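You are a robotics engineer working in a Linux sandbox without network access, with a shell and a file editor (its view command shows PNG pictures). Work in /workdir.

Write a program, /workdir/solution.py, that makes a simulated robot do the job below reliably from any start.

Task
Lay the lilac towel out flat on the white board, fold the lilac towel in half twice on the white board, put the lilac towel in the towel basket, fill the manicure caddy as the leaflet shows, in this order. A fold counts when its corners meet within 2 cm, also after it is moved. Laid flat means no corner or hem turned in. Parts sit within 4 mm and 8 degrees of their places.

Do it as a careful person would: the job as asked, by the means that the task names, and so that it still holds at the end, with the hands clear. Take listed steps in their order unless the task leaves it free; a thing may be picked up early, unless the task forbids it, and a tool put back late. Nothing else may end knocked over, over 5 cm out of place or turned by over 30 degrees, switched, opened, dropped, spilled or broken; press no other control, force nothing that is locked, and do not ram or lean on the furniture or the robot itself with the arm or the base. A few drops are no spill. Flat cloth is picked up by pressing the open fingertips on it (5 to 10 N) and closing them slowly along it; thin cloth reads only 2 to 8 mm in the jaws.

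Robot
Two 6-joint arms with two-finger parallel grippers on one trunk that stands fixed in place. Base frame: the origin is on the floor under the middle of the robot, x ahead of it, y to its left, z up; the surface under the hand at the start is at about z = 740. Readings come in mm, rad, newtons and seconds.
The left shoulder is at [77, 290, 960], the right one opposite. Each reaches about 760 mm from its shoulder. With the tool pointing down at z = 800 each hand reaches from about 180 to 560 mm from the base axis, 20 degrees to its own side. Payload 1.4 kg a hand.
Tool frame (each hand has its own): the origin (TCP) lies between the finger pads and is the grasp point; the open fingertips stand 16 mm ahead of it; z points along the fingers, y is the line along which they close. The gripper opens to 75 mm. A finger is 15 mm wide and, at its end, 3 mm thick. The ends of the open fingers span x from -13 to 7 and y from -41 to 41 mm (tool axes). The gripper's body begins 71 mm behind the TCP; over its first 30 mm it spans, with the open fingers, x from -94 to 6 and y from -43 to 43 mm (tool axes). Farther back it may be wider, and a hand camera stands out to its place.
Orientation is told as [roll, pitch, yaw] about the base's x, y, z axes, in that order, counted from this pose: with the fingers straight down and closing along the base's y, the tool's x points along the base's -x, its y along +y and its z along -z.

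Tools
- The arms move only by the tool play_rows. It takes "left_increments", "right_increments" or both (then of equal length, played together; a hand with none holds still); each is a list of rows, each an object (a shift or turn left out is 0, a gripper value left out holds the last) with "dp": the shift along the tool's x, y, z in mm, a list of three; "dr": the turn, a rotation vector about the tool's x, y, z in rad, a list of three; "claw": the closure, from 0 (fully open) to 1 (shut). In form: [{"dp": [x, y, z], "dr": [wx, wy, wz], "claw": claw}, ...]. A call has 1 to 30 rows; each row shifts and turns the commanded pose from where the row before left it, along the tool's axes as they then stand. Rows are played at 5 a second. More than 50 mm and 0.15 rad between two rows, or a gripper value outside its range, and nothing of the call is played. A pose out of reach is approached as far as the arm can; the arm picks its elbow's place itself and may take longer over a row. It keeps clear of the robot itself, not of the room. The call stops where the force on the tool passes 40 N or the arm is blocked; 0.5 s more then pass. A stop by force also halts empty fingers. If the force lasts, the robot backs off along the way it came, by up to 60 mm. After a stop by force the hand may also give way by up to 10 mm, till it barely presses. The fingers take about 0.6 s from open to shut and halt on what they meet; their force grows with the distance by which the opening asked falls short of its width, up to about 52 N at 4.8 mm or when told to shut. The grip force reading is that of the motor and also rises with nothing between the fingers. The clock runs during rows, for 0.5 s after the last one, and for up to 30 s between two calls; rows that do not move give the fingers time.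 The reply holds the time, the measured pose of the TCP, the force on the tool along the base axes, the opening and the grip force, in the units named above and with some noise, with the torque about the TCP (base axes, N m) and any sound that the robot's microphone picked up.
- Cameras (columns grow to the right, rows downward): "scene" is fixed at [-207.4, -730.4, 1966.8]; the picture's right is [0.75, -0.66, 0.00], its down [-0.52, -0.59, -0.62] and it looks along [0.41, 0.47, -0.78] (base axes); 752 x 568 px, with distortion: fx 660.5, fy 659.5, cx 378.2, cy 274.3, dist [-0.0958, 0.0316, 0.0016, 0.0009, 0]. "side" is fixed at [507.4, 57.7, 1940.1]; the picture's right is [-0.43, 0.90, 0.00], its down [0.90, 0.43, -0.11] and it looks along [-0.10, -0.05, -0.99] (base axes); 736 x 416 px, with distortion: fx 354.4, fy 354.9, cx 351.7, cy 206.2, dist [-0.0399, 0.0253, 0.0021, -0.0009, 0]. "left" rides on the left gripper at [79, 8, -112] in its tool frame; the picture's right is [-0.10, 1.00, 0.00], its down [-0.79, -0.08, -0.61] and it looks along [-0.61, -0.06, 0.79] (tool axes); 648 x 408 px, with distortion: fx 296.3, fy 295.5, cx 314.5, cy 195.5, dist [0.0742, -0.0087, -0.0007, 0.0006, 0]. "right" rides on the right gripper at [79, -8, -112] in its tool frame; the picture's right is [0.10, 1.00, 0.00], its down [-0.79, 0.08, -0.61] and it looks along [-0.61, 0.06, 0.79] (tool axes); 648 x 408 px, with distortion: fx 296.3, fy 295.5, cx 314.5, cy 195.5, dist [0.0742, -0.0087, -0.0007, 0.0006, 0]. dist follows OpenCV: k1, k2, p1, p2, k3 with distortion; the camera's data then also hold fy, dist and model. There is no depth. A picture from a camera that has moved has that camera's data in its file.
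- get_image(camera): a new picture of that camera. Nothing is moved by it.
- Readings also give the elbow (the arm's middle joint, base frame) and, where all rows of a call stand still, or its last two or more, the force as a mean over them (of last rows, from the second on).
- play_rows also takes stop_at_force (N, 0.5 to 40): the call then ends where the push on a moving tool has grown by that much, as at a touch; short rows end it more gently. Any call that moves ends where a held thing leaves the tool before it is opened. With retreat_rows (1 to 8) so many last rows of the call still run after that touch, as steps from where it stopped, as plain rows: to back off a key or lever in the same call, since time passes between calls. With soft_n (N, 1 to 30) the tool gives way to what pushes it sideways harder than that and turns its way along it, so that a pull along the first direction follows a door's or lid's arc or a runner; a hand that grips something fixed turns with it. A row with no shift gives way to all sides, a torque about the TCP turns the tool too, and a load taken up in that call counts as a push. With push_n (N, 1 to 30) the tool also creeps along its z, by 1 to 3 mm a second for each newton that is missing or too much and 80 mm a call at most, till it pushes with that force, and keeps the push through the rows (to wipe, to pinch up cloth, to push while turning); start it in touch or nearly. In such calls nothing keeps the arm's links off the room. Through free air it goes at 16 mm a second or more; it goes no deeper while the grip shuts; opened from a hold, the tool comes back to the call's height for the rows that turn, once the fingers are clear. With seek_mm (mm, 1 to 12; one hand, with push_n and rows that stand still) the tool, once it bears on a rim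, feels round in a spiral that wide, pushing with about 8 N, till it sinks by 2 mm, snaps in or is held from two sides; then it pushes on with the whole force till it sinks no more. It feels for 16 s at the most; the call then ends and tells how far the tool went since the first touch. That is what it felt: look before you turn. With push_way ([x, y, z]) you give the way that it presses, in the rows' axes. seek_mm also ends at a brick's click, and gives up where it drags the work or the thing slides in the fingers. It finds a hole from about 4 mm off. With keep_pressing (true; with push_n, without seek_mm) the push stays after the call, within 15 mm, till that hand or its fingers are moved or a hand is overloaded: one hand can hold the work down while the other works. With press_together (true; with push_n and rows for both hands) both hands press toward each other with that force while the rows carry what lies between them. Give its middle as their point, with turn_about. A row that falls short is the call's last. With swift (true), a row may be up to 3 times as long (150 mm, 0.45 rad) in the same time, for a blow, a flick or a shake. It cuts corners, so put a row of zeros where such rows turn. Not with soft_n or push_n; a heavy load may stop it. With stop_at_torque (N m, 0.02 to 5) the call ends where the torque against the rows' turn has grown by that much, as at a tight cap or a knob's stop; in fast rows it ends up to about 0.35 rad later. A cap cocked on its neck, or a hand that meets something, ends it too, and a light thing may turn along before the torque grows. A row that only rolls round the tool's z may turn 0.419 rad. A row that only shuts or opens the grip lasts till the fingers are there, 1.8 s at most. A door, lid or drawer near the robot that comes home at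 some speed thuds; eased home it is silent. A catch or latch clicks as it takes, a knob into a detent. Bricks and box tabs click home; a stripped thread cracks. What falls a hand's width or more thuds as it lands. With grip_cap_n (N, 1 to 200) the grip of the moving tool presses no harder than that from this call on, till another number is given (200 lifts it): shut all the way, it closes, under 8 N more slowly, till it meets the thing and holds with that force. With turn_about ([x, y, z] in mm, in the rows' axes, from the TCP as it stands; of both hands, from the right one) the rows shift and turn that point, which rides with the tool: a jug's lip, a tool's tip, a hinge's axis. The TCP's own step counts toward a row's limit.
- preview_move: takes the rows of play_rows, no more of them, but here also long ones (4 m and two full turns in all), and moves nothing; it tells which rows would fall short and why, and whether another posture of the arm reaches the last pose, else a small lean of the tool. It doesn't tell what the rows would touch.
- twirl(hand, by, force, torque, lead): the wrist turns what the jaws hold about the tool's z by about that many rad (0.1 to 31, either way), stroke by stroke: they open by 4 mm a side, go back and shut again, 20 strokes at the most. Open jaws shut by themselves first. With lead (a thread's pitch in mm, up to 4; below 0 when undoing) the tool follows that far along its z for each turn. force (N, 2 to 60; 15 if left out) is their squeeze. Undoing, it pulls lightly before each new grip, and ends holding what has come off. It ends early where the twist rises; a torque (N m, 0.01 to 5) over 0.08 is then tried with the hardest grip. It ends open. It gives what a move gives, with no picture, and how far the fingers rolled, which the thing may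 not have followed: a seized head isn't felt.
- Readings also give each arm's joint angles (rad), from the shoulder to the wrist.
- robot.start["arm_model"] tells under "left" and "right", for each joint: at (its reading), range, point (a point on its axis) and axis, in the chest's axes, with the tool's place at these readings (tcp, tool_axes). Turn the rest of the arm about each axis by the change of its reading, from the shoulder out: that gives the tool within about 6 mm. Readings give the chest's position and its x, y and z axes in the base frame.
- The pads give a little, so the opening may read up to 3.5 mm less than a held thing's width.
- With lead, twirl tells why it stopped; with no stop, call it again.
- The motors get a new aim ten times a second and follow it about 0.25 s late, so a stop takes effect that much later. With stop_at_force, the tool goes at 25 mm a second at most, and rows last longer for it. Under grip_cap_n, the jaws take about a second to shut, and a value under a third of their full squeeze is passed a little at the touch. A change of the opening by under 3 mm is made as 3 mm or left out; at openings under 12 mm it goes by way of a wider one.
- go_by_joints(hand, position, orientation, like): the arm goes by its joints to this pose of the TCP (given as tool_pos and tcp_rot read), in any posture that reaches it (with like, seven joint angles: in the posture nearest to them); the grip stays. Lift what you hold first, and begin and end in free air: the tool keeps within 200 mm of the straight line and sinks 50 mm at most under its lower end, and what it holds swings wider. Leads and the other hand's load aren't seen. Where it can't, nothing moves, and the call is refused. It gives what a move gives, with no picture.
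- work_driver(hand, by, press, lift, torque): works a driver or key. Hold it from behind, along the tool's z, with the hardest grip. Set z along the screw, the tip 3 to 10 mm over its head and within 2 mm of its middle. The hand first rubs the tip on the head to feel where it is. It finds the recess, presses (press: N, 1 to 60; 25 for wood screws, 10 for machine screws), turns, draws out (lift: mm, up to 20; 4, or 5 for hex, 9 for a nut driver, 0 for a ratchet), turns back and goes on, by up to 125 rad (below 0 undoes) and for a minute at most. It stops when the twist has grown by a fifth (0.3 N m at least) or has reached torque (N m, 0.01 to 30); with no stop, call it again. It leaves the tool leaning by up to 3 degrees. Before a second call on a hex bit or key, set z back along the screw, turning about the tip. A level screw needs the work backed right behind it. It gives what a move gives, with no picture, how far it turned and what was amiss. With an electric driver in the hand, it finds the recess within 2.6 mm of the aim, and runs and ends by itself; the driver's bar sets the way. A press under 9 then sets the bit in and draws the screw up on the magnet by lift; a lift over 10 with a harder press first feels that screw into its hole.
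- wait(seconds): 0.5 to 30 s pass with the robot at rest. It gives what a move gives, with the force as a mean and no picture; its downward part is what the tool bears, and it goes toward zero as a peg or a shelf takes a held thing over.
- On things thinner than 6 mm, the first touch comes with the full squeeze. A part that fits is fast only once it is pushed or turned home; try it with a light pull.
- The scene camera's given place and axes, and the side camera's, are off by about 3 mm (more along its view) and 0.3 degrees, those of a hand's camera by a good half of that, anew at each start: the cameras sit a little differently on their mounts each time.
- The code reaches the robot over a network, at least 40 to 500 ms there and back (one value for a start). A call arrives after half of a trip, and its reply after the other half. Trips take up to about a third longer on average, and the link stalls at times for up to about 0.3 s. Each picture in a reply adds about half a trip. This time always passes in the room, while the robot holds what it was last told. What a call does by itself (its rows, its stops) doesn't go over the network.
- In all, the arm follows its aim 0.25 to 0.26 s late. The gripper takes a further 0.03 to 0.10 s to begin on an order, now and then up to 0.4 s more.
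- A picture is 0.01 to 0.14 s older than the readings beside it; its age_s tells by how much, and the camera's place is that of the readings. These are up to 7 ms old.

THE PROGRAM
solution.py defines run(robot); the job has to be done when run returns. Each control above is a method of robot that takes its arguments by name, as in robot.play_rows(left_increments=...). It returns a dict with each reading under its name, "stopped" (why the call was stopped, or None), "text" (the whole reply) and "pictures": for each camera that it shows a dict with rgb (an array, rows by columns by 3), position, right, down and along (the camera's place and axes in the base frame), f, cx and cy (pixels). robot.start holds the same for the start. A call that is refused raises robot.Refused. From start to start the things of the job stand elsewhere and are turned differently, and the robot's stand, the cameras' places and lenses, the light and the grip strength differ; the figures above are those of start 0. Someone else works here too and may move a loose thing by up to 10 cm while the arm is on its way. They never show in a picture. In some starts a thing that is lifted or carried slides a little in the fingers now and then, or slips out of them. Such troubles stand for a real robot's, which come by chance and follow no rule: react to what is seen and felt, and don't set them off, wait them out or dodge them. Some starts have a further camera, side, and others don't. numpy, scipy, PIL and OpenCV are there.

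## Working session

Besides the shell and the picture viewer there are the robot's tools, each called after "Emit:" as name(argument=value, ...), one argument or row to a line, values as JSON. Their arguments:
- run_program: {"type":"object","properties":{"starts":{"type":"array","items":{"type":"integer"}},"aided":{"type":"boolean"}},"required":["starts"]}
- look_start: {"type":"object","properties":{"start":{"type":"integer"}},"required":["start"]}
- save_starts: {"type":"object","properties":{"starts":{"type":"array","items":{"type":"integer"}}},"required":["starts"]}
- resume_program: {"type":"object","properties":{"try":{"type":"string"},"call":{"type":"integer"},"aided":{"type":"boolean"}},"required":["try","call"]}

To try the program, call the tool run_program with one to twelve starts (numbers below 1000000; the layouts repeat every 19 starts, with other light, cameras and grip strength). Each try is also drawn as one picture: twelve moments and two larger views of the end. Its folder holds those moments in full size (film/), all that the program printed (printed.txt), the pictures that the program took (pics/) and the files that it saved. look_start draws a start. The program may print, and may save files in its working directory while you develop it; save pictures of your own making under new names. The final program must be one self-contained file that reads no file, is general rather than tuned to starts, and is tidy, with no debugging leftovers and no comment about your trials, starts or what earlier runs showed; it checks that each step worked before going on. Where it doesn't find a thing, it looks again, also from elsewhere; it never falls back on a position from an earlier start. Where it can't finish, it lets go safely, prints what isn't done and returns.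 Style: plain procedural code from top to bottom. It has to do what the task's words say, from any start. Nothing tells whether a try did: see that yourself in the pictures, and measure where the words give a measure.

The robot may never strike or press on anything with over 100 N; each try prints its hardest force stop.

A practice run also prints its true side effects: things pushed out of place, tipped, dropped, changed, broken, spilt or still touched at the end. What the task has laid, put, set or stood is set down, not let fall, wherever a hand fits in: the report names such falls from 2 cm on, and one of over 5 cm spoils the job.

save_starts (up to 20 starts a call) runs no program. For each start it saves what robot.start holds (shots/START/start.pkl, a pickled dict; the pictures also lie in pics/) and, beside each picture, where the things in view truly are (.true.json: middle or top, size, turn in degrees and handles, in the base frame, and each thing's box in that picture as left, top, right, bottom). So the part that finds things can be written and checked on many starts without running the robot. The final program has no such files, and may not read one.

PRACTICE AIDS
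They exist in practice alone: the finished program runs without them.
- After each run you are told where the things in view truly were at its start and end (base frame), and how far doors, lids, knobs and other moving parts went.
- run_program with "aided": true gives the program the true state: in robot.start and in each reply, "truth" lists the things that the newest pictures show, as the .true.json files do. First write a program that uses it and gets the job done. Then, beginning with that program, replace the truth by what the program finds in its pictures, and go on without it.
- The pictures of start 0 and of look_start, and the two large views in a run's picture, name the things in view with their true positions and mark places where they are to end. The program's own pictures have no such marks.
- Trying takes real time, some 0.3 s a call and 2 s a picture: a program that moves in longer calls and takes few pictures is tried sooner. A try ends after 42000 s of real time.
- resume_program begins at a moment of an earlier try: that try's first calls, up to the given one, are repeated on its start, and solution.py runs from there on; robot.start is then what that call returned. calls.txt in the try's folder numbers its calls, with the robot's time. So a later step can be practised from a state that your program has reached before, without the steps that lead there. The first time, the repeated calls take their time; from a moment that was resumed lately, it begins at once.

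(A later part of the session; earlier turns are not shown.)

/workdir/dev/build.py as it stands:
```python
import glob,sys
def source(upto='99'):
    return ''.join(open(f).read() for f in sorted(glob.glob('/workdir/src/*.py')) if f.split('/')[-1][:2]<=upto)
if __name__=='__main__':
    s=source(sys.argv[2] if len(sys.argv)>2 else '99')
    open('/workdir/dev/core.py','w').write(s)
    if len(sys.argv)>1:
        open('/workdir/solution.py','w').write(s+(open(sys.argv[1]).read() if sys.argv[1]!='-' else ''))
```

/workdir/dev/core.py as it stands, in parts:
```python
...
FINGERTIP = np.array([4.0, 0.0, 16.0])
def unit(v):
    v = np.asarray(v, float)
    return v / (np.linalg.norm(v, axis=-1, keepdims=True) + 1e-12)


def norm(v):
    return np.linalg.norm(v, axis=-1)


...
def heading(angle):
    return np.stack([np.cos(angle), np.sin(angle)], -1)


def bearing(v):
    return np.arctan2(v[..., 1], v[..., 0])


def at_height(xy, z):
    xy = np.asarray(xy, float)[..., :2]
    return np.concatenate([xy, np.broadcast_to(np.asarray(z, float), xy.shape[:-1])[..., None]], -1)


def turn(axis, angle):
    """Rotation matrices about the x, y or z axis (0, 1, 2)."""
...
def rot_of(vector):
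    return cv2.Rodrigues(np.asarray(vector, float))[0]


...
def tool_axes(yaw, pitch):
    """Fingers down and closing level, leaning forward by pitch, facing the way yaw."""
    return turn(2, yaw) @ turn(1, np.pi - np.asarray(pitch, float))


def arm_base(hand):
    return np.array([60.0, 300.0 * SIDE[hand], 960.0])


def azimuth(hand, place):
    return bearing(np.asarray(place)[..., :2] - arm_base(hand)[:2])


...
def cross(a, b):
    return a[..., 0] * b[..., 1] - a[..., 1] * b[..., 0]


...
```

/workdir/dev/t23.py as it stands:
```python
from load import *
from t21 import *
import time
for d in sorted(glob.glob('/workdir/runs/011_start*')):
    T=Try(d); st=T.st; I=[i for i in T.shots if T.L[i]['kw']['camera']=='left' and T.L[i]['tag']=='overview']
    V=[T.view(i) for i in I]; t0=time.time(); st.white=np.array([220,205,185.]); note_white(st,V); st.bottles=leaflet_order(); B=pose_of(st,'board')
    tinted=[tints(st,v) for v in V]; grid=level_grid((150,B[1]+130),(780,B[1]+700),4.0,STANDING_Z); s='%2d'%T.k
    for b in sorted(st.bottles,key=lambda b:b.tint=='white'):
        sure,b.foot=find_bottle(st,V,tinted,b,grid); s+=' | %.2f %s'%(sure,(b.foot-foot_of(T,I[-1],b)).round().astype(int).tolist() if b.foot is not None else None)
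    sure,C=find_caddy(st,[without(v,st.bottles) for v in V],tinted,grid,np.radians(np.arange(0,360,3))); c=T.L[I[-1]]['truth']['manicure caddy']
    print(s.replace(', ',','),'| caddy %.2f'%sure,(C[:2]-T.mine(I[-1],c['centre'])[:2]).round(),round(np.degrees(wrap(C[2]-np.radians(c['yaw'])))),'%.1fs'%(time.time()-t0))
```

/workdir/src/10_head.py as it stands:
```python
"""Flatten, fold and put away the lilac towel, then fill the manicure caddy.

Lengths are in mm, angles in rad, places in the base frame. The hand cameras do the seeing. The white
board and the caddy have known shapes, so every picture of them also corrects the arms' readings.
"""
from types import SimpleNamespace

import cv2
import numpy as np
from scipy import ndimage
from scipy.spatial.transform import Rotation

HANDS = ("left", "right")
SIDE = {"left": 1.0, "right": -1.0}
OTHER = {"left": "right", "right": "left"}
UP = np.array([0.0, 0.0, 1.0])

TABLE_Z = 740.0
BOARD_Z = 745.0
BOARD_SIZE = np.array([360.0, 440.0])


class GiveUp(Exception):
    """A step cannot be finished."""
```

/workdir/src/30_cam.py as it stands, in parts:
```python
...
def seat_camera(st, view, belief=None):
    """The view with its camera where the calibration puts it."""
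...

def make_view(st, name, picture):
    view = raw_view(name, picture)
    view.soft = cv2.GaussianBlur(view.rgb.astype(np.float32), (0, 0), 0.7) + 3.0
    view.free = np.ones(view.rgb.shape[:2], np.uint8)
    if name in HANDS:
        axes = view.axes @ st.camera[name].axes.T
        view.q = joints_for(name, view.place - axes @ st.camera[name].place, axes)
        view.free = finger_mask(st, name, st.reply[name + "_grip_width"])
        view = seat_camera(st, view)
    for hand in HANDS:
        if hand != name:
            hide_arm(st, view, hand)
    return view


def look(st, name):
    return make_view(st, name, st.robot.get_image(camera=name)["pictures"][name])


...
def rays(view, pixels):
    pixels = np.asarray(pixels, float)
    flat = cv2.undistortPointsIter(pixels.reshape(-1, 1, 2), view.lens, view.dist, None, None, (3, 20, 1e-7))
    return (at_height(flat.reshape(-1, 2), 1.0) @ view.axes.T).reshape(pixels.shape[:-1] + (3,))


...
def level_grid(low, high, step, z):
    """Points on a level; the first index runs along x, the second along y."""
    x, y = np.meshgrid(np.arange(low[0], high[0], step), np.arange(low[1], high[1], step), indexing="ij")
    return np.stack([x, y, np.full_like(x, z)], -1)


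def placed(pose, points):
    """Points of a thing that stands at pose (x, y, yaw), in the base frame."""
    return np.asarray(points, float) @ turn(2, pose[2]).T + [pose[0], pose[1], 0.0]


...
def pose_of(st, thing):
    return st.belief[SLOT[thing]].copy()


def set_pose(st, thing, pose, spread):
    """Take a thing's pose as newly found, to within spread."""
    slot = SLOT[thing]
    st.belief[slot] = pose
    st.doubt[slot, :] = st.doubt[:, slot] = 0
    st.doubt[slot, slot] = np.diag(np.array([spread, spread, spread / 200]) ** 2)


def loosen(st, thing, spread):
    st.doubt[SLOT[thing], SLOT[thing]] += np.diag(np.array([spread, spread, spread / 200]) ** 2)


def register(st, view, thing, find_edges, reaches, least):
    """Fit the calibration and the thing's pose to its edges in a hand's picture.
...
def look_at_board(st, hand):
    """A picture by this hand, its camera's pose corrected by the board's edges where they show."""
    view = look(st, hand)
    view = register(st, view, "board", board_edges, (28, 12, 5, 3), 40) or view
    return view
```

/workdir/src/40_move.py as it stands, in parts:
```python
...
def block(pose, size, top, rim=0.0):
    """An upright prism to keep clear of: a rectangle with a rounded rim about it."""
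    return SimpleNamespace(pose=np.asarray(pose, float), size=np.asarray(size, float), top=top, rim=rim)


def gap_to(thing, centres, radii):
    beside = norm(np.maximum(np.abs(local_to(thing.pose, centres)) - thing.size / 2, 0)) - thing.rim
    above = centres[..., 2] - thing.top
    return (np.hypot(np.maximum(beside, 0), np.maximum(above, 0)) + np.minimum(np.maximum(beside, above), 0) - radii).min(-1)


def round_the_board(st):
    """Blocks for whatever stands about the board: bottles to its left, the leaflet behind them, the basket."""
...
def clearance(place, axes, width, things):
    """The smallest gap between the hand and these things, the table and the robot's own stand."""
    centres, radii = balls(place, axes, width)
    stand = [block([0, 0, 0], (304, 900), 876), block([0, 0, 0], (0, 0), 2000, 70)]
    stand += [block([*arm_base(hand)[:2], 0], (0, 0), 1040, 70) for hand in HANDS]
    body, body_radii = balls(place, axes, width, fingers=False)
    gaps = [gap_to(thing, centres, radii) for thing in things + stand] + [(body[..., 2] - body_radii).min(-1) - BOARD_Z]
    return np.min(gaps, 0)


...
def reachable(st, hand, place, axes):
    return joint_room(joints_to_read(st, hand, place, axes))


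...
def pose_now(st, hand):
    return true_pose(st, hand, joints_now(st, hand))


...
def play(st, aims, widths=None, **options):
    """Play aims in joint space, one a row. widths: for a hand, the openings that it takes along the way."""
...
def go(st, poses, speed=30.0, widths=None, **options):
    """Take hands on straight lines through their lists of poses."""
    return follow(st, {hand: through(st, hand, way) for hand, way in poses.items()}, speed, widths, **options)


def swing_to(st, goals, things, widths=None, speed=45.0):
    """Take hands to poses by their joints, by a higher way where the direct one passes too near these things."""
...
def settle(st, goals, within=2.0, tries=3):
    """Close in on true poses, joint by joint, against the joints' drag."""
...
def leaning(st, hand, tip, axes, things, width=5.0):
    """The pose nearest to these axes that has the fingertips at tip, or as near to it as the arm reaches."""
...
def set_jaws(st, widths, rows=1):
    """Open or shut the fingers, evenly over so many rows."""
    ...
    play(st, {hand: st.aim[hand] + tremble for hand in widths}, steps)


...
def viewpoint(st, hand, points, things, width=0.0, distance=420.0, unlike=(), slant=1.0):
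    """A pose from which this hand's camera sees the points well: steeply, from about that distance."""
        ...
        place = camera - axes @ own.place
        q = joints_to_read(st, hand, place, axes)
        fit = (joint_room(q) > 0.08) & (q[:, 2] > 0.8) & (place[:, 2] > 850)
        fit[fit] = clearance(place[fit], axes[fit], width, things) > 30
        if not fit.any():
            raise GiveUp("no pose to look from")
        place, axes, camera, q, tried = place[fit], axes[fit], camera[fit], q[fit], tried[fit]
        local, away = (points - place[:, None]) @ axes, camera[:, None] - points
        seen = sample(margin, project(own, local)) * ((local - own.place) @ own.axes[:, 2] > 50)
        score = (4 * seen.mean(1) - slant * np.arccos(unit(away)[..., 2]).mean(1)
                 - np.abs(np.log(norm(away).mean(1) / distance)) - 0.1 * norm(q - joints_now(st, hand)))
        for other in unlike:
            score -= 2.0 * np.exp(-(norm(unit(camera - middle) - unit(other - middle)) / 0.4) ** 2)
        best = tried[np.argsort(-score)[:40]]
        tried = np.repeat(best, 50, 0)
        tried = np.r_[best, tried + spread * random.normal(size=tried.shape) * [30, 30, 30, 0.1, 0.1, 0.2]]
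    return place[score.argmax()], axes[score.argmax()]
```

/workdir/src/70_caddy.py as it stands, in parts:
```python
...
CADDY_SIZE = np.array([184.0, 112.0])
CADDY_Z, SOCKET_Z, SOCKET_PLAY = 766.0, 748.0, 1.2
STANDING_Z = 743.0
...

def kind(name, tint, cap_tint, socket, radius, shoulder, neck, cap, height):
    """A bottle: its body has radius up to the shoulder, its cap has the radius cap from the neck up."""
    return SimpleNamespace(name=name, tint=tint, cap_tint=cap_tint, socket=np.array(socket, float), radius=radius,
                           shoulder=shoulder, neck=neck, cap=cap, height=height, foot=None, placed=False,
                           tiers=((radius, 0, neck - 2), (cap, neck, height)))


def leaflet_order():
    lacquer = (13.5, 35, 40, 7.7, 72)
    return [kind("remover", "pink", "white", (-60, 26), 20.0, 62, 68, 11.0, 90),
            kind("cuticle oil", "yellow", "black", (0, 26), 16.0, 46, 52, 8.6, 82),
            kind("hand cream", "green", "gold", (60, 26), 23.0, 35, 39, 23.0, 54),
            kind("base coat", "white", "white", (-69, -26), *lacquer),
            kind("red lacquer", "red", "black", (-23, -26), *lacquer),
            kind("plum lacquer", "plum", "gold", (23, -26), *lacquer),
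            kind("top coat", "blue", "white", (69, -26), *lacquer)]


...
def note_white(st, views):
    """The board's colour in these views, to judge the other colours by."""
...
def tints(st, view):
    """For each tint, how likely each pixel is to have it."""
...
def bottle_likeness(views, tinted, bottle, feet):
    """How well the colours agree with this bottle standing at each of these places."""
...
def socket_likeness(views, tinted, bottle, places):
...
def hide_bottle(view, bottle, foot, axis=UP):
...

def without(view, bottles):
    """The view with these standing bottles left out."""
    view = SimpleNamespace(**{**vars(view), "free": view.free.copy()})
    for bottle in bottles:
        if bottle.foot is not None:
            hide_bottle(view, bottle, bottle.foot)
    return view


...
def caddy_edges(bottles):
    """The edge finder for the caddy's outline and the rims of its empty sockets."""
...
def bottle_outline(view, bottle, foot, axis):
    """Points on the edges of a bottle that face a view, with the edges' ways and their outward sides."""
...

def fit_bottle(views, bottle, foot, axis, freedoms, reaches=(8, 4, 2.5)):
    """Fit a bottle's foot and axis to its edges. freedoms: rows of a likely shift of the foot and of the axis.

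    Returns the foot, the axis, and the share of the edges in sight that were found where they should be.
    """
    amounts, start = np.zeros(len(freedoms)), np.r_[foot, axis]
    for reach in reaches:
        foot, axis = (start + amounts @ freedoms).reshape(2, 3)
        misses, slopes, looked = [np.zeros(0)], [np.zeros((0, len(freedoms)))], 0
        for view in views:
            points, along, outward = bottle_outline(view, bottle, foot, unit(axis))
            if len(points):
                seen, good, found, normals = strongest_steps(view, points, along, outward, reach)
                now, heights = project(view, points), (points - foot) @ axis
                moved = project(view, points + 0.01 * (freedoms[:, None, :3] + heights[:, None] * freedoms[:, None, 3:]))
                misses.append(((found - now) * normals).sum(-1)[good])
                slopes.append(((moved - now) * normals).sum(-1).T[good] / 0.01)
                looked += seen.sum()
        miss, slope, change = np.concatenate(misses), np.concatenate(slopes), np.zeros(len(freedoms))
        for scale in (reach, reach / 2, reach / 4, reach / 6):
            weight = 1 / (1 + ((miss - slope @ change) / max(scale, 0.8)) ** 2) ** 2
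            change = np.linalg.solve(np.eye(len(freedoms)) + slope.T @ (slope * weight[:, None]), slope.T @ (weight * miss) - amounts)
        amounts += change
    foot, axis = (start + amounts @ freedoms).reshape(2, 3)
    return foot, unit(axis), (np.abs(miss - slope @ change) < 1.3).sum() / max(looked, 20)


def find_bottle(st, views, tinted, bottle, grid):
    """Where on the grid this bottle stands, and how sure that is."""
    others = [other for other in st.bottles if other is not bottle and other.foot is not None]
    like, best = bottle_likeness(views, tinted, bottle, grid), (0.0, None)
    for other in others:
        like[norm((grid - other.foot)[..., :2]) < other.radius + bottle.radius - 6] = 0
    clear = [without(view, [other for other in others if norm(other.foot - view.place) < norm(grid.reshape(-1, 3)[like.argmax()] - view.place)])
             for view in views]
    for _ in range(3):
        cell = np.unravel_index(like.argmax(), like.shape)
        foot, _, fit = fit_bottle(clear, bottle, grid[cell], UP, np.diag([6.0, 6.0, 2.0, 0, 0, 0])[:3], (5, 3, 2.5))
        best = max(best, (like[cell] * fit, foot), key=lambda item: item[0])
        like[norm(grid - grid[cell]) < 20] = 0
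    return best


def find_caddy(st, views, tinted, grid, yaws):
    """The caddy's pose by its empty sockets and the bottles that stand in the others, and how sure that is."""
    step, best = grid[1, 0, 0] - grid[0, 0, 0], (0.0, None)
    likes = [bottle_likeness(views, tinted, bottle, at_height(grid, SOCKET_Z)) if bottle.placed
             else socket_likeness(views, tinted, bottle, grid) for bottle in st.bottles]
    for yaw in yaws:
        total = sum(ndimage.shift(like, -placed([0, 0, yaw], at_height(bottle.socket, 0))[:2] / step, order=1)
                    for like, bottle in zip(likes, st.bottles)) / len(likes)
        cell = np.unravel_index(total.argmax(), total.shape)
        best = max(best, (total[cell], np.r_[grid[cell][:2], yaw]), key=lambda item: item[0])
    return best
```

View /workdir/v/m1.png

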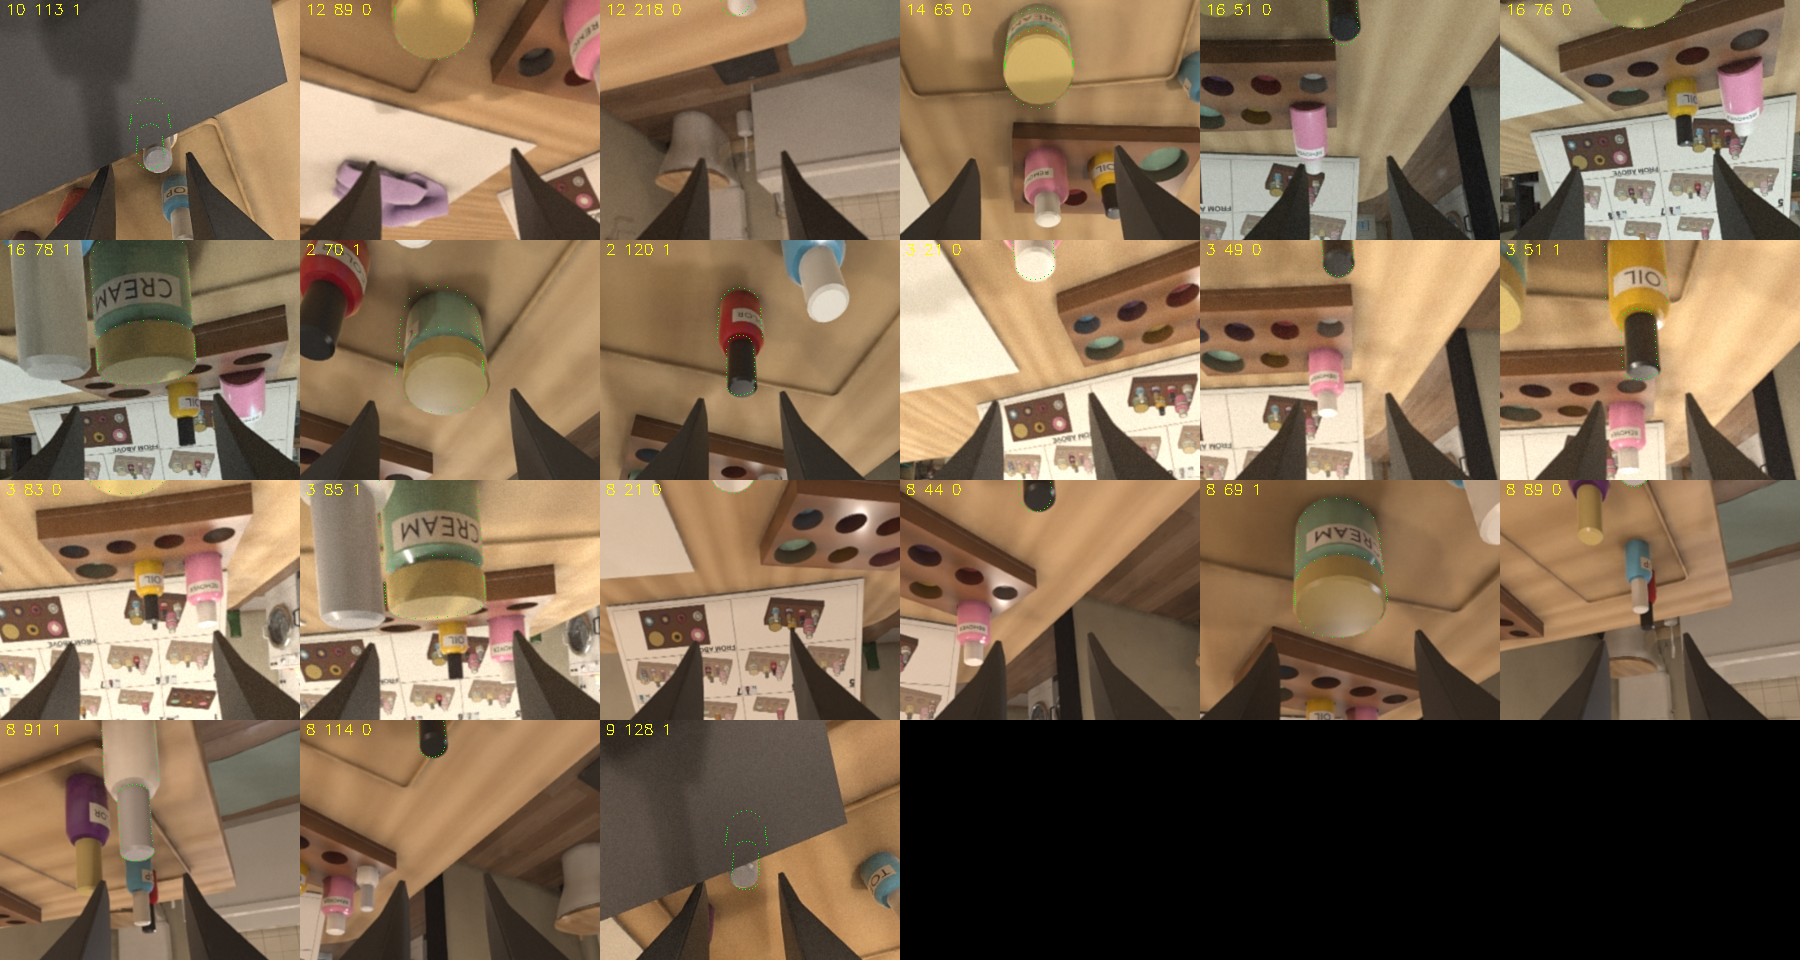

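View /workdir/v/m2.png

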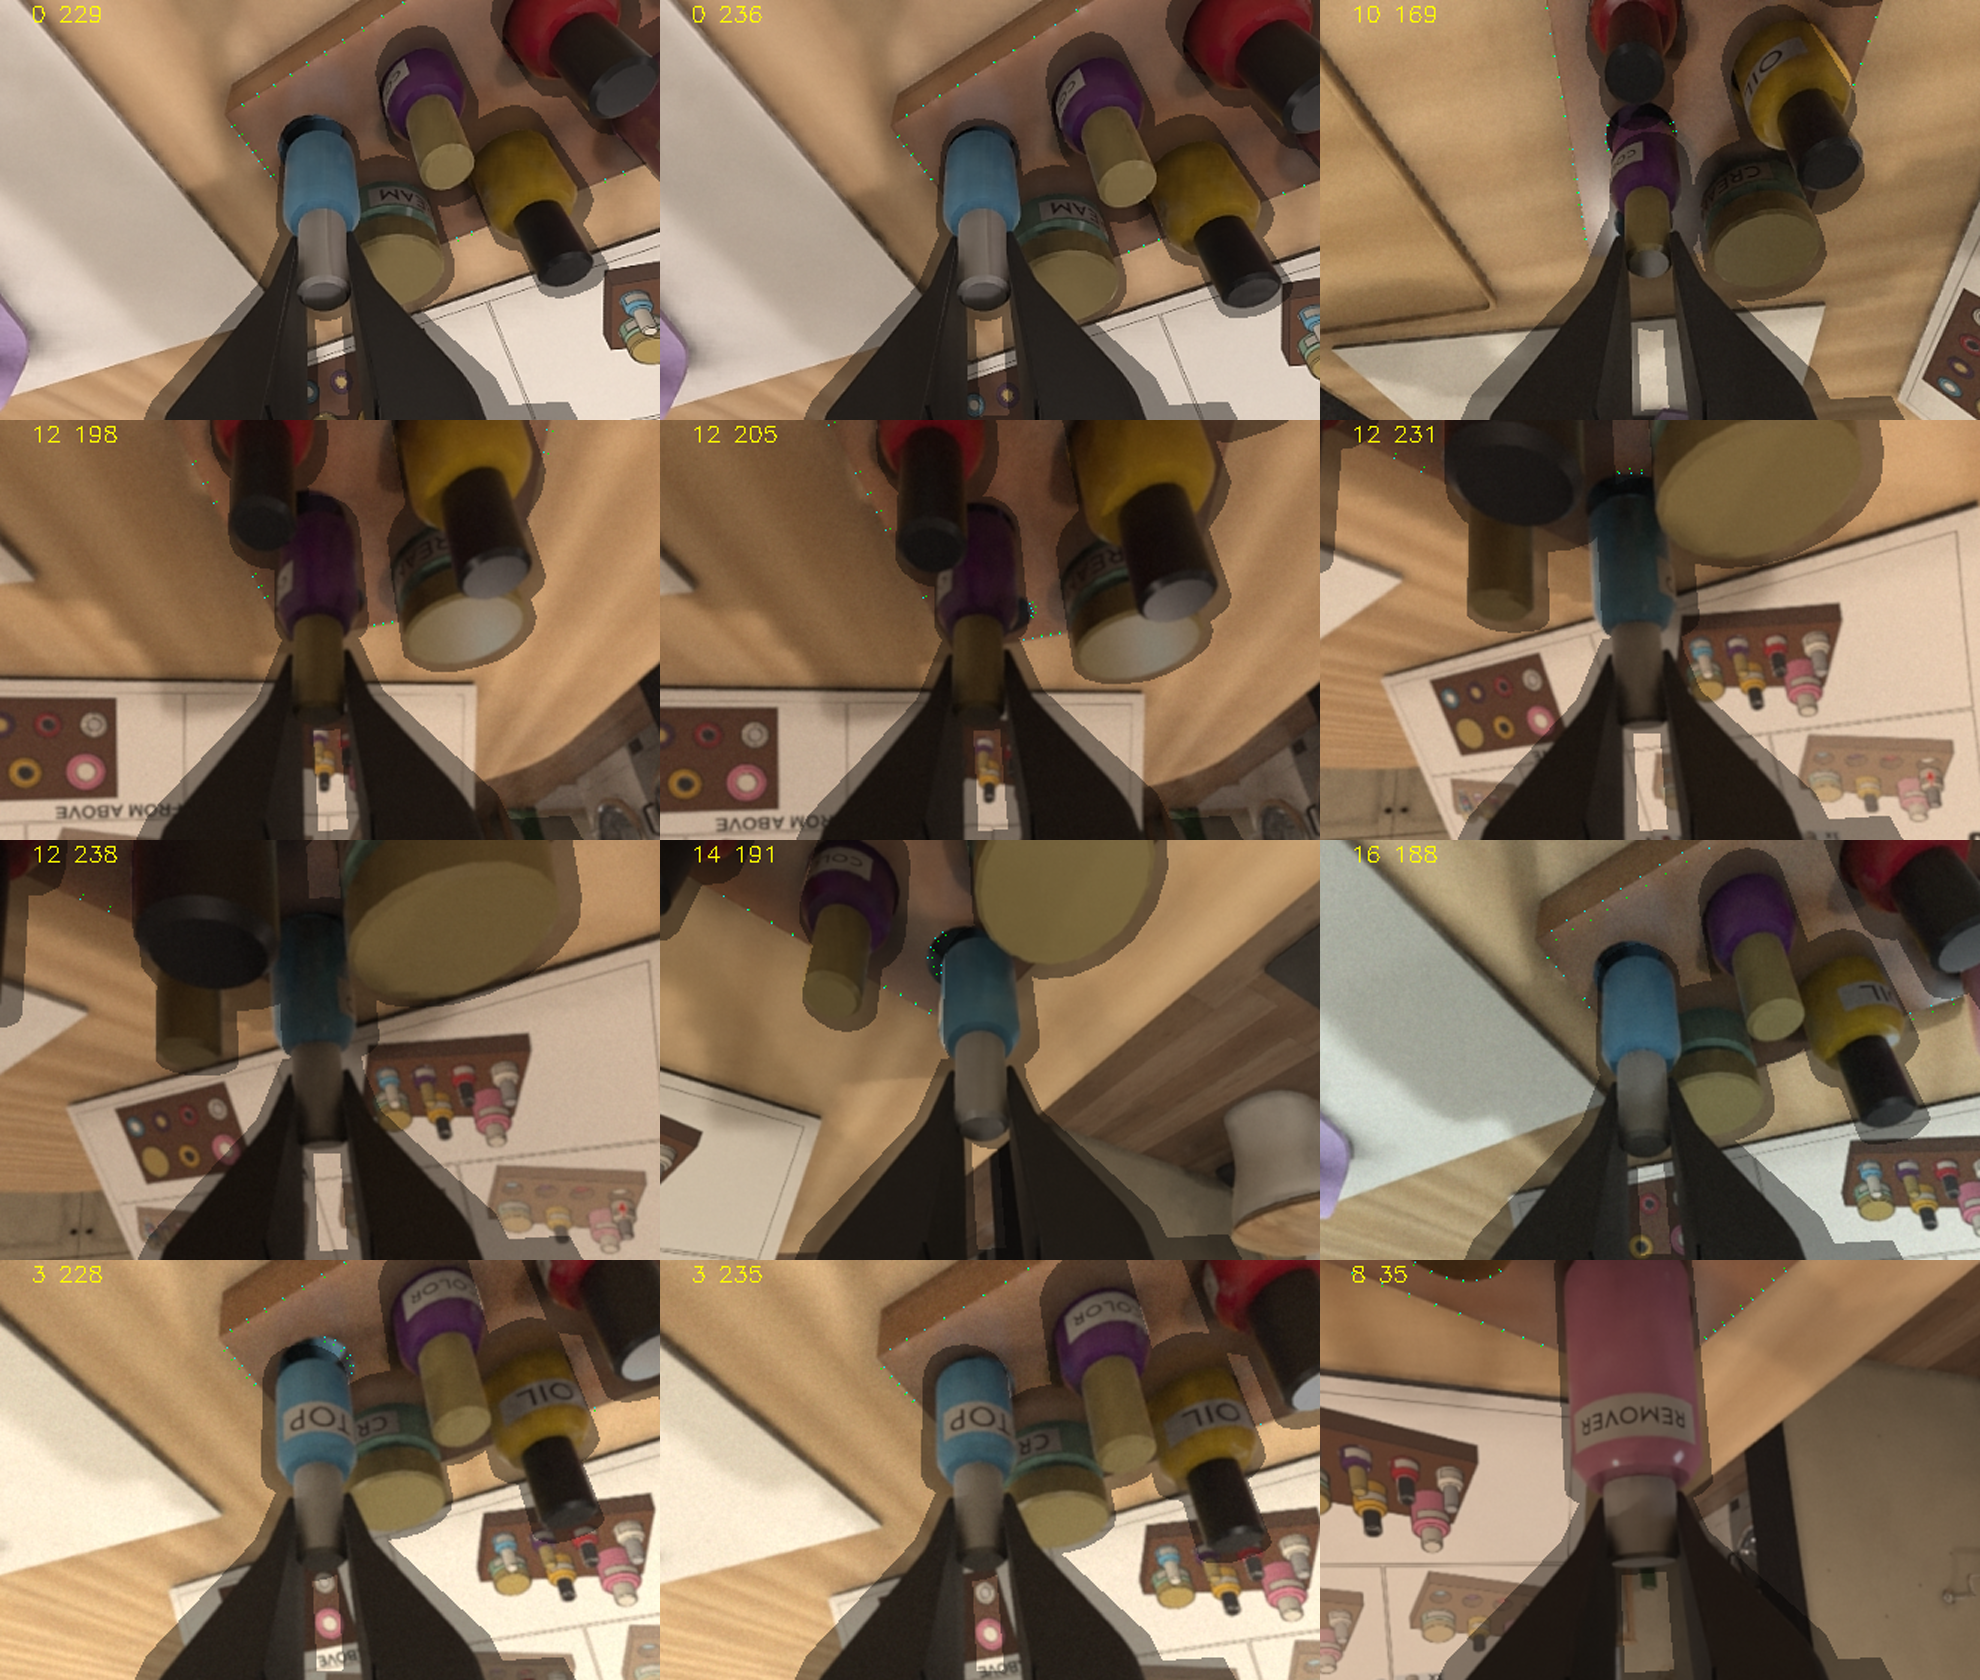

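```bash
cd /workdir; python3 - <<'E'
s=open('src/30_cam.py').read()
s=s.replace('''        view = seat_camera(st, view)
    for hand in HANDS:
''','''        view = seat_camera(st, view)
    pixels = np.stack(np.meshgrid(*[np.arange(0, size + 7, 8) for size in view.free.shape[::-1]]), -1)
    clear = past_shelf(view.place, view.place + rays(view, pixels)).astype(np.uint8)
    view.free &= cv2.erode(np.kron(clear, np.ones((8, 8), np.uint8)), np.ones((9, 9), np.uint8))[:len(view.free), :view.free.shape[1]]
    for hand in HANDS:
''')
s=s.replace('''def make_view(''','''def past_shelf(eye, points):
    """Whether the lines of sight from eye down through these points miss the robot's own shelf."""
    way = points - eye
    level = eye + way * ((SHELF_TOP - eye[..., 2]) / np.minimum(way[..., 2], -1e-6))[..., None]
    return (eye[..., 2] < SHELF_TOP) | (np.abs(level[..., :2]) > SHELF_SIZE / 2 + 3).any(-1)


def make_view(''')
open('src/30_cam.py','w').write(s)
s=open('src/10_head.py').read()
s=s.replace("BOARD_SIZE = np.array([360.0, 440.0])\n","BOARD_SIZE = np.array([360.0, 440.0])\nSHELF_TOP = 876.0\nSHELF_SIZE = np.array([304.0, 900.0])\n")
open('src/10_head.py','w').write(s)
s=open('src/40_move.py').read()
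s=s.replace("block([0, 0, 0], (304, 900), 876)","block([0, 0, 0], SHELF_SIZE, SHELF_TOP)")
s=s.replace("""own.axes[:, 2] > 50)
""","""own.axes[:, 2] > 50)
        seen *= past_shelf(camera[:, None], points)
""")
open('src/40_move.py','w').write(s)
s=open('src/70_caddy.py').read()
s=s.replace('''def kind(name, tint, cap_tint, socket, radius, shoulder, neck, cap, height):
    """A bottle: its body has radius up to the shoulder, its cap has the radius cap from the neck up."""''','''def kind(name, tint, cap_tint, socket, radius, shoulder, neck, cap, height, holds):
    """A bottle: its body has radius up to the shoulder, its cap has the radius cap from the neck up.

    holds are the heights at which the fingers can take it, the best first.
    """''').replace("height=height, foot=None","height=height, holds=holds, foot=None")
s=s.replace("7.7, 72)","7.7, 72, (62,))").replace("11.0, 90)","11.0, 90, (50, 88))").replace("8.6, 82)","8.6, 82, (73,))").replace("23.0, 54)","23.0, 54, (45,))")
s=s.replace("def fit_bottle(views, bottle, foot, axis, freedoms, reaches=(8, 4, 2.5)):","def fit_bottle(views, bottle, foot, axis, freedoms, reaches=(8, 4, 2.5), lowest=0.0):")
s=s.replace("""            points, along, outward = bottle_outline(view, bottle, foot, unit(axis))
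""","""            edges = bottle_outline(view, bottle, foot, unit(axis))
            points, along, outward = [column[edges[0][:, 2] > lowest] for column in edges]
""")
s=s.replace('''def without(view, bottles):
    """The view with these standing bottles left out."""
    view = SimpleNamespace(**{**vars(view), "free": view.free.copy()})
    for bottle in bottles:
        if bottle.foot is not None:
            hide_bottle(view, bottle, bottle.foot)
    return view
''','''def without(view, bottles, before=None):
    """The view with these standing bottles left out, or only those of them that are nearer than before."""
    view = SimpleNamespace(**{**vars(view), "free": view.free.copy()})
    for bottle in bottles:
        if bottle.foot is not None and (before is None or norm((bottle.foot - view.place)[:2]) < norm((before - view.place)[:2])):
            hide_bottle(view, bottle, bottle.foot)
    return view


def others_than(st, bottle):
    return [other for other in st.bottles if other is not bottle and other.foot is not None]
''')
a=s.index('def find_bottle('); b=s.index('def find_caddy(')
s=s[:a]+'''def find_bottle(st, views, tinted, bottle, grid):
    """Where on the grid this bottle stands, and how sure that is."""
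    others = others_than(st, bottle)
    like, best = bottle_likeness(views, tinted, bottle, grid), (0.0, None)
    for other in others:
        like[norm((grid - other.foot)[..., :2]) < other.radius + bottle.radius - 6] = 0
    for _ in range(3):
        cell = np.unravel_index(like.argmax(), like.shape)
        clear = [without(view, others, grid[cell]) for view in views]
        foot, _, fit = fit_bottle(clear, bottle, grid[cell], UP, np.diag([6.0, 6.0, 2.0, 0, 0, 0])[:3], (5, 3, 2.5))
        best = max(best, (like[cell] * fit, foot), key=lambda item: item[0])
        like[norm(grid - grid[cell]) < 20] = 0
    return best


'''+s[b:]
open('src/70_caddy.py','w').write(s)
E
cat > src/80_fill.py <<'E'
# ---------------------------------------------------------------- filling the caddy, with the left hand

BOTTLE_GRIP_N = 30.0
OVER_BOTTLES_Z = 850.0
ENTRY_TILT = 0.2


def socket_of(st, bottle, z=SOCKET_Z):
    return placed(pose_of(st, "caddy"), at_height(bottle.socket, z))


def look_from_above(st, points, views, distance, width=0.0):
    """One more view of the points, from a side that these views have not taken."""
    things = round_the_board(st)
    pose = viewpoint(st, "left", points, things, width, distance, [view.place for view in views])
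    swing_to(st, {"left": pose}, things, {"left": width})
    return look_at_board(st, "left")


def caddy_points(st):
    return placed(pose_of(st, "caddy"), level_grid((-100, -65), (101, 66), 32, CADDY_Z + 10).reshape(-1, 3))


def fit_caddy(st, view, least=30):
    """Correct the caddy's pose and the calibration by its edges in this view; the view as corrected, or None."""
    fitted = register(st, view, "caddy", caddy_edges(st.bottles), (9, 5, 3), least)
    for bottle in st.bottles:
        if bottle.placed:
            bottle.foot = socket_of(st, bottle)
    return fitted


def survey_kit(st):
    """Find the caddy and the bottles that are not in it yet, looking from more sides until all have shown."""
    board = pose_of(st, "board")
    grid = level_grid((150, board[1] + 90), (board[0] + 300, board[1] + 760), 4.0, STANDING_Z)
    loose, views = [bottle for bottle in st.bottles if not bottle.placed], []
    for aside in (0, 0, 0, 90, -90, 160):
        points = placed(board, level_grid((-220, 230 + aside), (201, 561 + aside), 55, 770.0).reshape(-1, 3))
        views.append(look_from_above(st, points, views, 400.0))
        if len(views) < 3:
            continue
        note_white(st, views)
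        tinted = [tints(st, view) for view in views]
        sure, pose = find_caddy(st, views, tinted, grid, np.radians(np.arange(0, 360, 3)))
        if sure < 0.25:
            continue
        set_pose(st, "caddy", pose, 4.0)
        for bottle in st.bottles:
            bottle.foot = socket_of(st, bottle) if bottle.placed else None
        for bottle in sorted(loose, key=lambda bottle: bottle.tint == "white"):
            sure, foot = find_bottle(st, views, tinted, bottle, grid)
            bottle.foot = foot if sure > 0.17 else None
        if all(bottle.foot is not None for bottle in loose):
            break
    if all(bottle.foot is None for bottle in st.bottles):
        raise GiveUp("neither the caddy nor its bottles are to be seen")
    st.kit_views = views
    fit_caddy(st, without(look_from_above(st, caddy_points(st), [], 260.0), st.bottles))


def bottle_blocks(st, bottle):
    """What the hand has to keep clear of while it handles this bottle; the leaflet leans back behind them all."""
    things = [block(pose_of(st, "caddy"), CADDY_SIZE, CADDY_Z - 6)]
    for other in others_than(st, bottle):
        things += [block([*other.foot[:2], 0], (0, 0), other.foot[2] + top, radius) for radius, _, top in other.tiers]
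    board = pose_of(st, "board")
    return things + [block([*placed(board, [x + 200, 270, 0])[:2], board[2]], (400, 640), top)
                     for x, top in ((235, 800), (265, 900), (295, 1010))]


def grip_costs(st, bottle, foot, hold, width, axes, shifts):
    """What speaks against each of these axes for holding the bottle at foot, with the hand also at these shifts."""
    things, cost = bottle_blocks(st, bottle), 0.0
    place = np.broadcast_to(foot + hold * UP, axes.shape[:-1])
    for shift in shifts:
        room, gap = reachable(st, "left", place + shift, axes), clearance(place + shift, axes, width, things)
        cost = np.maximum(cost, np.where((room > 0.06) & (gap > 3), 3 * np.maximum(0.3 - room, 0) + np.maximum(16 - gap, 0) / 12, np.inf))
    sight = np.linspace(place + 25 * UP + axes @ st.camera["left"].place, np.broadcast_to(foot + 10 * UP, place.shape), 12, axis=-2)
    hidden = ~past_shelf(sight[..., 0, :], foot)
    for thing in things[1:]:
        hidden |= gap_to(thing, sight, 6.0) < 0
    return cost + 0.4 * hidden


def plan_grip(st, bottle, goal, tilts):
    """How to take the bottle and to bring it to goal with one lean of the hand and one of these tilts; or None."""
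    lean, yaw = np.meshgrid(np.arange(-2, 20) * 0.05, np.arange(-24, 25) * 0.1, indexing="ij")
    best = (np.inf, None)
    for rank, hold in enumerate(bottle.holds):
        thick = 2 * (bottle.cap if hold > bottle.neck else bottle.radius)
        wide, narrow = min(thick + 22, 70.0), thick + 14
        take, put = [tool_axes(yaw + azimuth("left", foot), lean) for foot in (bottle.foot, goal)]
        taking = 0.25 * np.abs(yaw) + grip_costs(st, bottle, bottle.foot, hold, wide, take, (0.0, 60 * UP, 15 * UP - 35 * take[..., 2]))
        standing = 0.25 * np.abs(yaw) + grip_costs(st, bottle, goal, hold, narrow, put, (0.0, 60 * UP))
        for tilt in tilts:
            top = (20 * UP - hold * tilt * heading(yaw + azimuth("left", goal)) @ np.eye(3)[:2],)
            putting = standing + 0.5 * grip_costs(st, bottle, goal, hold, thick, tool_axes(yaw + azimuth("left", goal), lean + tilt), top)
            total = taking.min(1) + putting.min(1) + np.abs(lean[:, 0] - 0.2) + rank + 0.15 * (tilt < 0)
            row = total.argmin()
            plan = SimpleNamespace(hold=hold, thick=thick, wide=wide, narrow=narrow, tilt=tilt,
                                   take=take[row, taking[row].argmin()], put=put[row, putting[row].argmin()])
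            best = min(best, (total[row], plan), key=lambda item: item[0])
    return best[1]


def overhead(st, bottle, plan, place, axes):
    """The pose above this one from which the hand, even with the bottle, passes over all the others."""
    tip = at_height(place, OVER_BOTTLES_Z + plan.hold) + axes @ FINGERTIP
    return leaning(st, "left", tip, axes, bottle_blocks(st, bottle), plan.wide)


def swing_over(st, plan, pose, width=None):
    roof = block([0, 0, 0], (3000, 3000), OVER_BOTTLES_Z + plan.hold - 30)
    return swing_to(st, {"left": pose}, [roof], width and {"left": width}, 35.0)


def holding(st, plan):
    return abs(st.reply["left_grip_width"] - plan.thick) < 4.5


def held_pose(st, plan):
    """The foot and the axis of the bottle in the hand."""
    place, axes = pose_now(st, "left")
    return place + axes @ plan.foot, axes @ plan.axis


def measure_hold(st, bottle, plan, view, lowest=0.0):
    """See how the bottle sits between the fingers now; False if it does not show there."""
    foot, axis = view.tool + view.tool_axes @ plan.foot, view.tool_axes @ plan.axis
    closing, still = view.tool_axes[:, 1], np.zeros(3)
    ahead = np.cross(closing, axis)
    freedoms = np.array([np.r_[2.5 * ahead, still], np.r_[3 * axis, still], np.r_[closing, still],
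                         0.04 * np.r_[-plan.hold * ahead, ahead], 0.012 * np.r_[-plan.hold * closing, closing]])
    view = without(view, others_than(st, bottle), foot)
    fits = [fit_bottle([view], bottle, foot, axis, freedoms, lowest=lowest)]
    if fits[0][2] < 0.7:
        for amounts in np.array([[0, slide, 0, swing, 0] for slide in (-4, -2, 0, 2) for swing in (-8, -4, 0, 4, 8)]):
            guess = (np.r_[foot, axis] + amounts @ freedoms).reshape(2, 3)
            found = fit_bottle([view], bottle, guess[0], unit(guess[1]), freedoms, lowest=lowest)
            fits.append((*found[:2], found[2] - 0.1))
    foot, axis, fit = max(fits, key=lambda item: item[2])
    if fit > 0.45:
        plan.foot, plan.axis = (foot - view.tool) @ view.tool_axes, axis @ view.tool_axes
    return fit > 0.45


def take_bottle(st, bottle, plan, trusting):
    """Pick the bottle up; False if it was not where it had been seen, or did not come along."""
    axes = plan.take
    ready = bottle.foot + (plan.hold + 15) * UP - 35 * axes[:, 2]
    swing_over(st, plan, overhead(st, bottle, plan, ready, axes), plan.wide)
    go(st, {"left": [(ready + 15 * UP, axes), (ready, axes)]}, 22)
    view = look_at_board(st, "left")
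    clear = without(view, others_than(st, bottle), bottle.foot)
    near = level_grid(bottle.foot[:2] - 6, bottle.foot[:2] + 7, 3.0, STANDING_Z)
    foot, _, fit = fit_bottle([clear], bottle, bottle.foot, UP, np.diag([2.5, 2.5, 1.5, 0, 0, 0])[:3], (10, 5, 2.5))
    if fit > 0.45 and bottle_likeness([clear], [tints(st, view)], bottle, near).max() > 0.25:
        bottle.foot = foot
    elif not trusting:
        go(st, {"left": [overhead(st, bottle, plan, ready, axes)]}, 25)
        return False
    place = bottle.foot + plan.hold * UP
    go(st, {"left": [(place, axes)]}, 12)
    settle(st, {"left": (place, axes)}, 2.5, 2)
    play(st, {"left": np.tile(st.aim["left"], (6, 1))}, {"left": 0.0}, grip_cap_n=BOTTLE_GRIP_N)
    now, now_axes = pose_now(st, "left")
    plan.foot, plan.axis = (bottle.foot - now) @ now_axes, UP @ now_axes
    plan.foot[1] = plan.axis[1] = 0.0
    if holding(st, plan):
        go(st, {"left": [(place + 45 * UP, axes), overhead(st, bottle, plan, place, axes)]}, 18)
    if not holding(st, plan):
        release_bottle(st, bottle, plan)
        return False
    return True


def release_bottle(st, bottle, plan):
    set_jaws(st, {"left": plan.narrow}, 3)
    place, axes = pose_now(st, "left")
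    above = overhead(st, bottle, plan, place, axes)
    go(st, {"left": [(place + min(45, max(above[0][2] - place[2], 0)) * UP, axes), above]}, 18)


def carrying_pose(plan, foot, tilt=0.0):
    """The hand's pose that has the bottle's foot here and the bottle upright, or tilted back by so much."""
    axes = rot_of(np.cross(plan.put @ plan.axis, UP) - tilt * plan.put[:, 1]) @ plan.put
    return foot - axes @ plan.foot, axes


def stand_bottle(st, bottle, plan, spot):
    """Stand the bottle on a free spot."""
    swing_over(st, plan, overhead(st, bottle, plan, *carrying_pose(plan, spot)))
    if holding(st, plan):
        measure_hold(st, bottle, plan, look(st, "left"))
        go(st, {"left": [carrying_pose(plan, spot + 12 * UP)]}, 18)
        go(st, {"left": [carrying_pose(plan, spot - 4 * UP)]}, 5)
    bottle.foot = at_height(held_pose(st, plan)[0], spot[2])
    release_bottle(st, bottle, plan)


def look_with_bottle(st, bottle, plan, least, lowest=0.0):
    """A picture that corrects the caddy's pose and the hold on the bottle: whether each of the two was seen."""
    view = look(st, "left")
    clear = without(view, others_than(st, bottle))
    hide_bottle(clear, bottle, *held_pose(st, plan))
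    loosen(st, "caddy", 0.7)
    found = fit_caddy(st, clear, least) is not None
    if not found:
        pose, tinted = pose_of(st, "caddy"), [tints(st, view)]
        likes = [bottle_likeness([view], tinted, other, other.foot) if other.placed
                 else socket_likeness([clear], tinted, other, socket_of(st, other)) for other in st.bottles]
        found = np.sort(likes)[-2] > 0.4
    return found, measure_hold(st, bottle, plan, seat_camera(st, view), lowest)


def seat_bottle(st, bottle, plan):
    """Bring the bottle into its socket and let go; False if it is not in there.

    The socket is hardly wider than the bottle. Tilted, the foot's low side dips in from some millimetres off;
    slid against the socket's wall and raised upright, the bottle follows.
    """
    ahead = unit(np.cross(plan.put[:, 1], UP))
    place, axes = carrying_pose(plan, socket_of(st, bottle, OVER_BOTTLES_Z))
    eye = place + axes @ st.camera["left"].place
    back = (eye[2] - CADDY_Z) * np.tan(np.arccos(-axes[2, 2]) + 0.28) - (place - eye) @ ahead
    swing_over(st, plan, overhead(st, bottle, plan, place - np.clip(back, 0, 130) * ahead, axes))
    if not holding(st, plan) or not look_with_bottle(st, bottle, plan, 30)[0]:
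        return False
    way = [overhead(st, bottle, plan, *carrying_pose(plan, socket_of(st, bottle))), carrying_pose(plan, socket_of(st, bottle, CADDY_Z + 45))]
    low_side, drift = -np.sign(plan.tilt) * ahead, np.zeros(3)
    for _ in range(6):
        def entry(toward, up, share):
            return carrying_pose(plan, socket_of(st, bottle, CADDY_Z + up) + toward * low_side - drift, share * plan.tilt)

        go(st, {"left": way + [entry(-5, 9 + bottle.radius * ENTRY_TILT, 1.0)]}, 16)
        look_with_bottle(st, bottle, plan, 18)
        if not holding(st, plan):
            return False
        start = entry(-5, 6 + bottle.radius * ENTRY_TILT, 1.0)
        settle(st, {"left": start}, 2.5, 1)
        go(st, {"left": [entry(-4, -5, 1.0), entry(9, -7, 1.0), entry(6, -11, 0.3)]}, 4)
        miss = held_pose(st, plan)[0] - socket_of(st, bottle, CADDY_Z)
        if miss[2] < -5:
            go(st, {"left": [carrying_pose(plan, socket_of(st, bottle, SOCKET_Z - 6))]}, 5)
            look_with_bottle(st, bottle, plan, 18, CADDY_Z + 1)
            foot, axis = held_pose(st, plan)
            if foot[2] < SOCKET_Z + 7 and axis[2] > 0.985 and norm((foot - socket_of(st, bottle))[:2]) < 7:
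                release_bottle(st, bottle, plan)
                bottle.placed, bottle.foot = True, socket_of(st, bottle)
                return True
        drift += 0.6 * np.clip(miss @ plan.put[:, 1], -4, 4) * plan.put[:, 1]
        way = [carrying_pose(plan, at_height(held_pose(st, plan)[0], CADDY_Z + 10))]
    go(st, {"left": way + [overhead(st, bottle, plan, *way[0])]}, 16)
    return False


def in_socket(st, bottle, views):
    """Whether these views show the bottle upright and down in its socket."""
    socket = socket_of(st, bottle)
    clear = [without(view, others_than(st, bottle), socket) for view in views]
    foot, axis, fit = fit_bottle(clear, bottle, socket, UP, np.diag([2.0, 2.0, 5.0, 0.04, 0.04, 0])[:5], lowest=CADDY_Z + 1)
    like = bottle_likeness(clear, [tints(st, view) for view in views], bottle, foot)
    return fit > 0.4 and like > 0.15 and norm((foot - socket)[:2]) < 4 and abs(foot[2] - SOCKET_Z) < 6 and axis[2] > 0.99


def free_spot(st, bottle):
    """A place on the empty board where the bottle can stand for a new grip."""
    spots = placed(pose_of(st, "board"), level_grid((-130, 0), (131, 151), 25, BOARD_Z).reshape(-1, 3))
    crowded = sum(norm(spots - other.foot) < 90 for other in others_than(st, bottle))
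    return spots[(np.abs(norm((spots - arm_base("left"))[:, :2]) - 400) - 0.3 * spots[:, 1] + 500 * crowded).argmin()]


def fill_socket(st, bottle):
    unseen = 0
    for _ in range(7):
        if bottle.foot is None:
            raise GiveUp(f"the {bottle.name} is not seen standing anywhere")
        spot, stood = free_spot(st, bottle), bottle.foot
        plan = plan_grip(st, bottle, socket_of(st, bottle), (ENTRY_TILT, -ENTRY_TILT))
        direct, plan = plan is not None, plan or plan_grip(st, bottle, spot, (0.0,))
        if plan is None:
            raise GiveUp(f"there is no room to grip the {bottle.name}")
        if take_bottle(st, bottle, plan, unseen > 0):
            if direct and seat_bottle(st, bottle, plan):
                return
            if direct:
                plan.put = turn(2, azimuth("left", spot) - bearing(np.cross(plan.put[:, 1], UP))) @ plan.put
            stand_bottle(st, bottle, plan, spot)
        survey_kit(st)
        unseen = unseen + 1 if bottle.foot is not None and norm(bottle.foot - stood) < 6 else 0
    raise GiveUp(f"the {bottle.name} does not get into its socket")


def fill_caddy(st):
    survey_kit(st)
    for _ in range(3):
        for bottle in st.bottles:
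            if not bottle.placed:
                fill_socket(st, bottle)
        views = []
        while len(views) < 4:
            view = look_from_above(st, caddy_points(st), views, 260.0)
            loosen(st, "caddy", 1.5)
            fit_caddy(st, without(view, st.bottles))
            views.append(seat_camera(st, view))
            wrong = [bottle for bottle in st.bottles if not in_socket(st, bottle, views)]
            if len(views) > 1 and not wrong:
                return
        for bottle in wrong:
            bottle.placed = False
        survey_kit(st)
    raise GiveUp("not all bottles are seen in their sockets")
E
sed -i 's/^        pose, tinted = pose_of(st, "caddy"), \[tints(st, view)\]/        tinted = [tints(st, view)]/; /st.kit_views = views/d' src/80_fill.py
python3 dev/build.py; cd dev; python3 t23.py | sed -E 's/\[[-0-9]{1,2},[-0-9]{1,2},[-0-9]{1,2}\]//g' | head -4
```

```text
 0 | 0.67  | 0.62  | 0.42  | 0.49  | 0.59  | 0.66  | 0.62  | caddy 0.57 [-3. -0.] 2 2.1s
 1 | 0.52  | 0.43  | 0.25  | 0.40  | 0.55  | 0.44  | 0.43  | caddy 0.64 [-3.  2.] 1 2.2s
10 | 0.61  | 0.62  | 0.32  | 0.56  | 0.50  | 0.74  | 0.39  | caddy 0.58 [2. 2.] 1 2.1s
12 | 0.69  | 0.56  | 0.43  | 0.65  | 0.52  | 0.65  | 0.61  | caddy 0.54 [-4.  1.] -1 2.3s
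```

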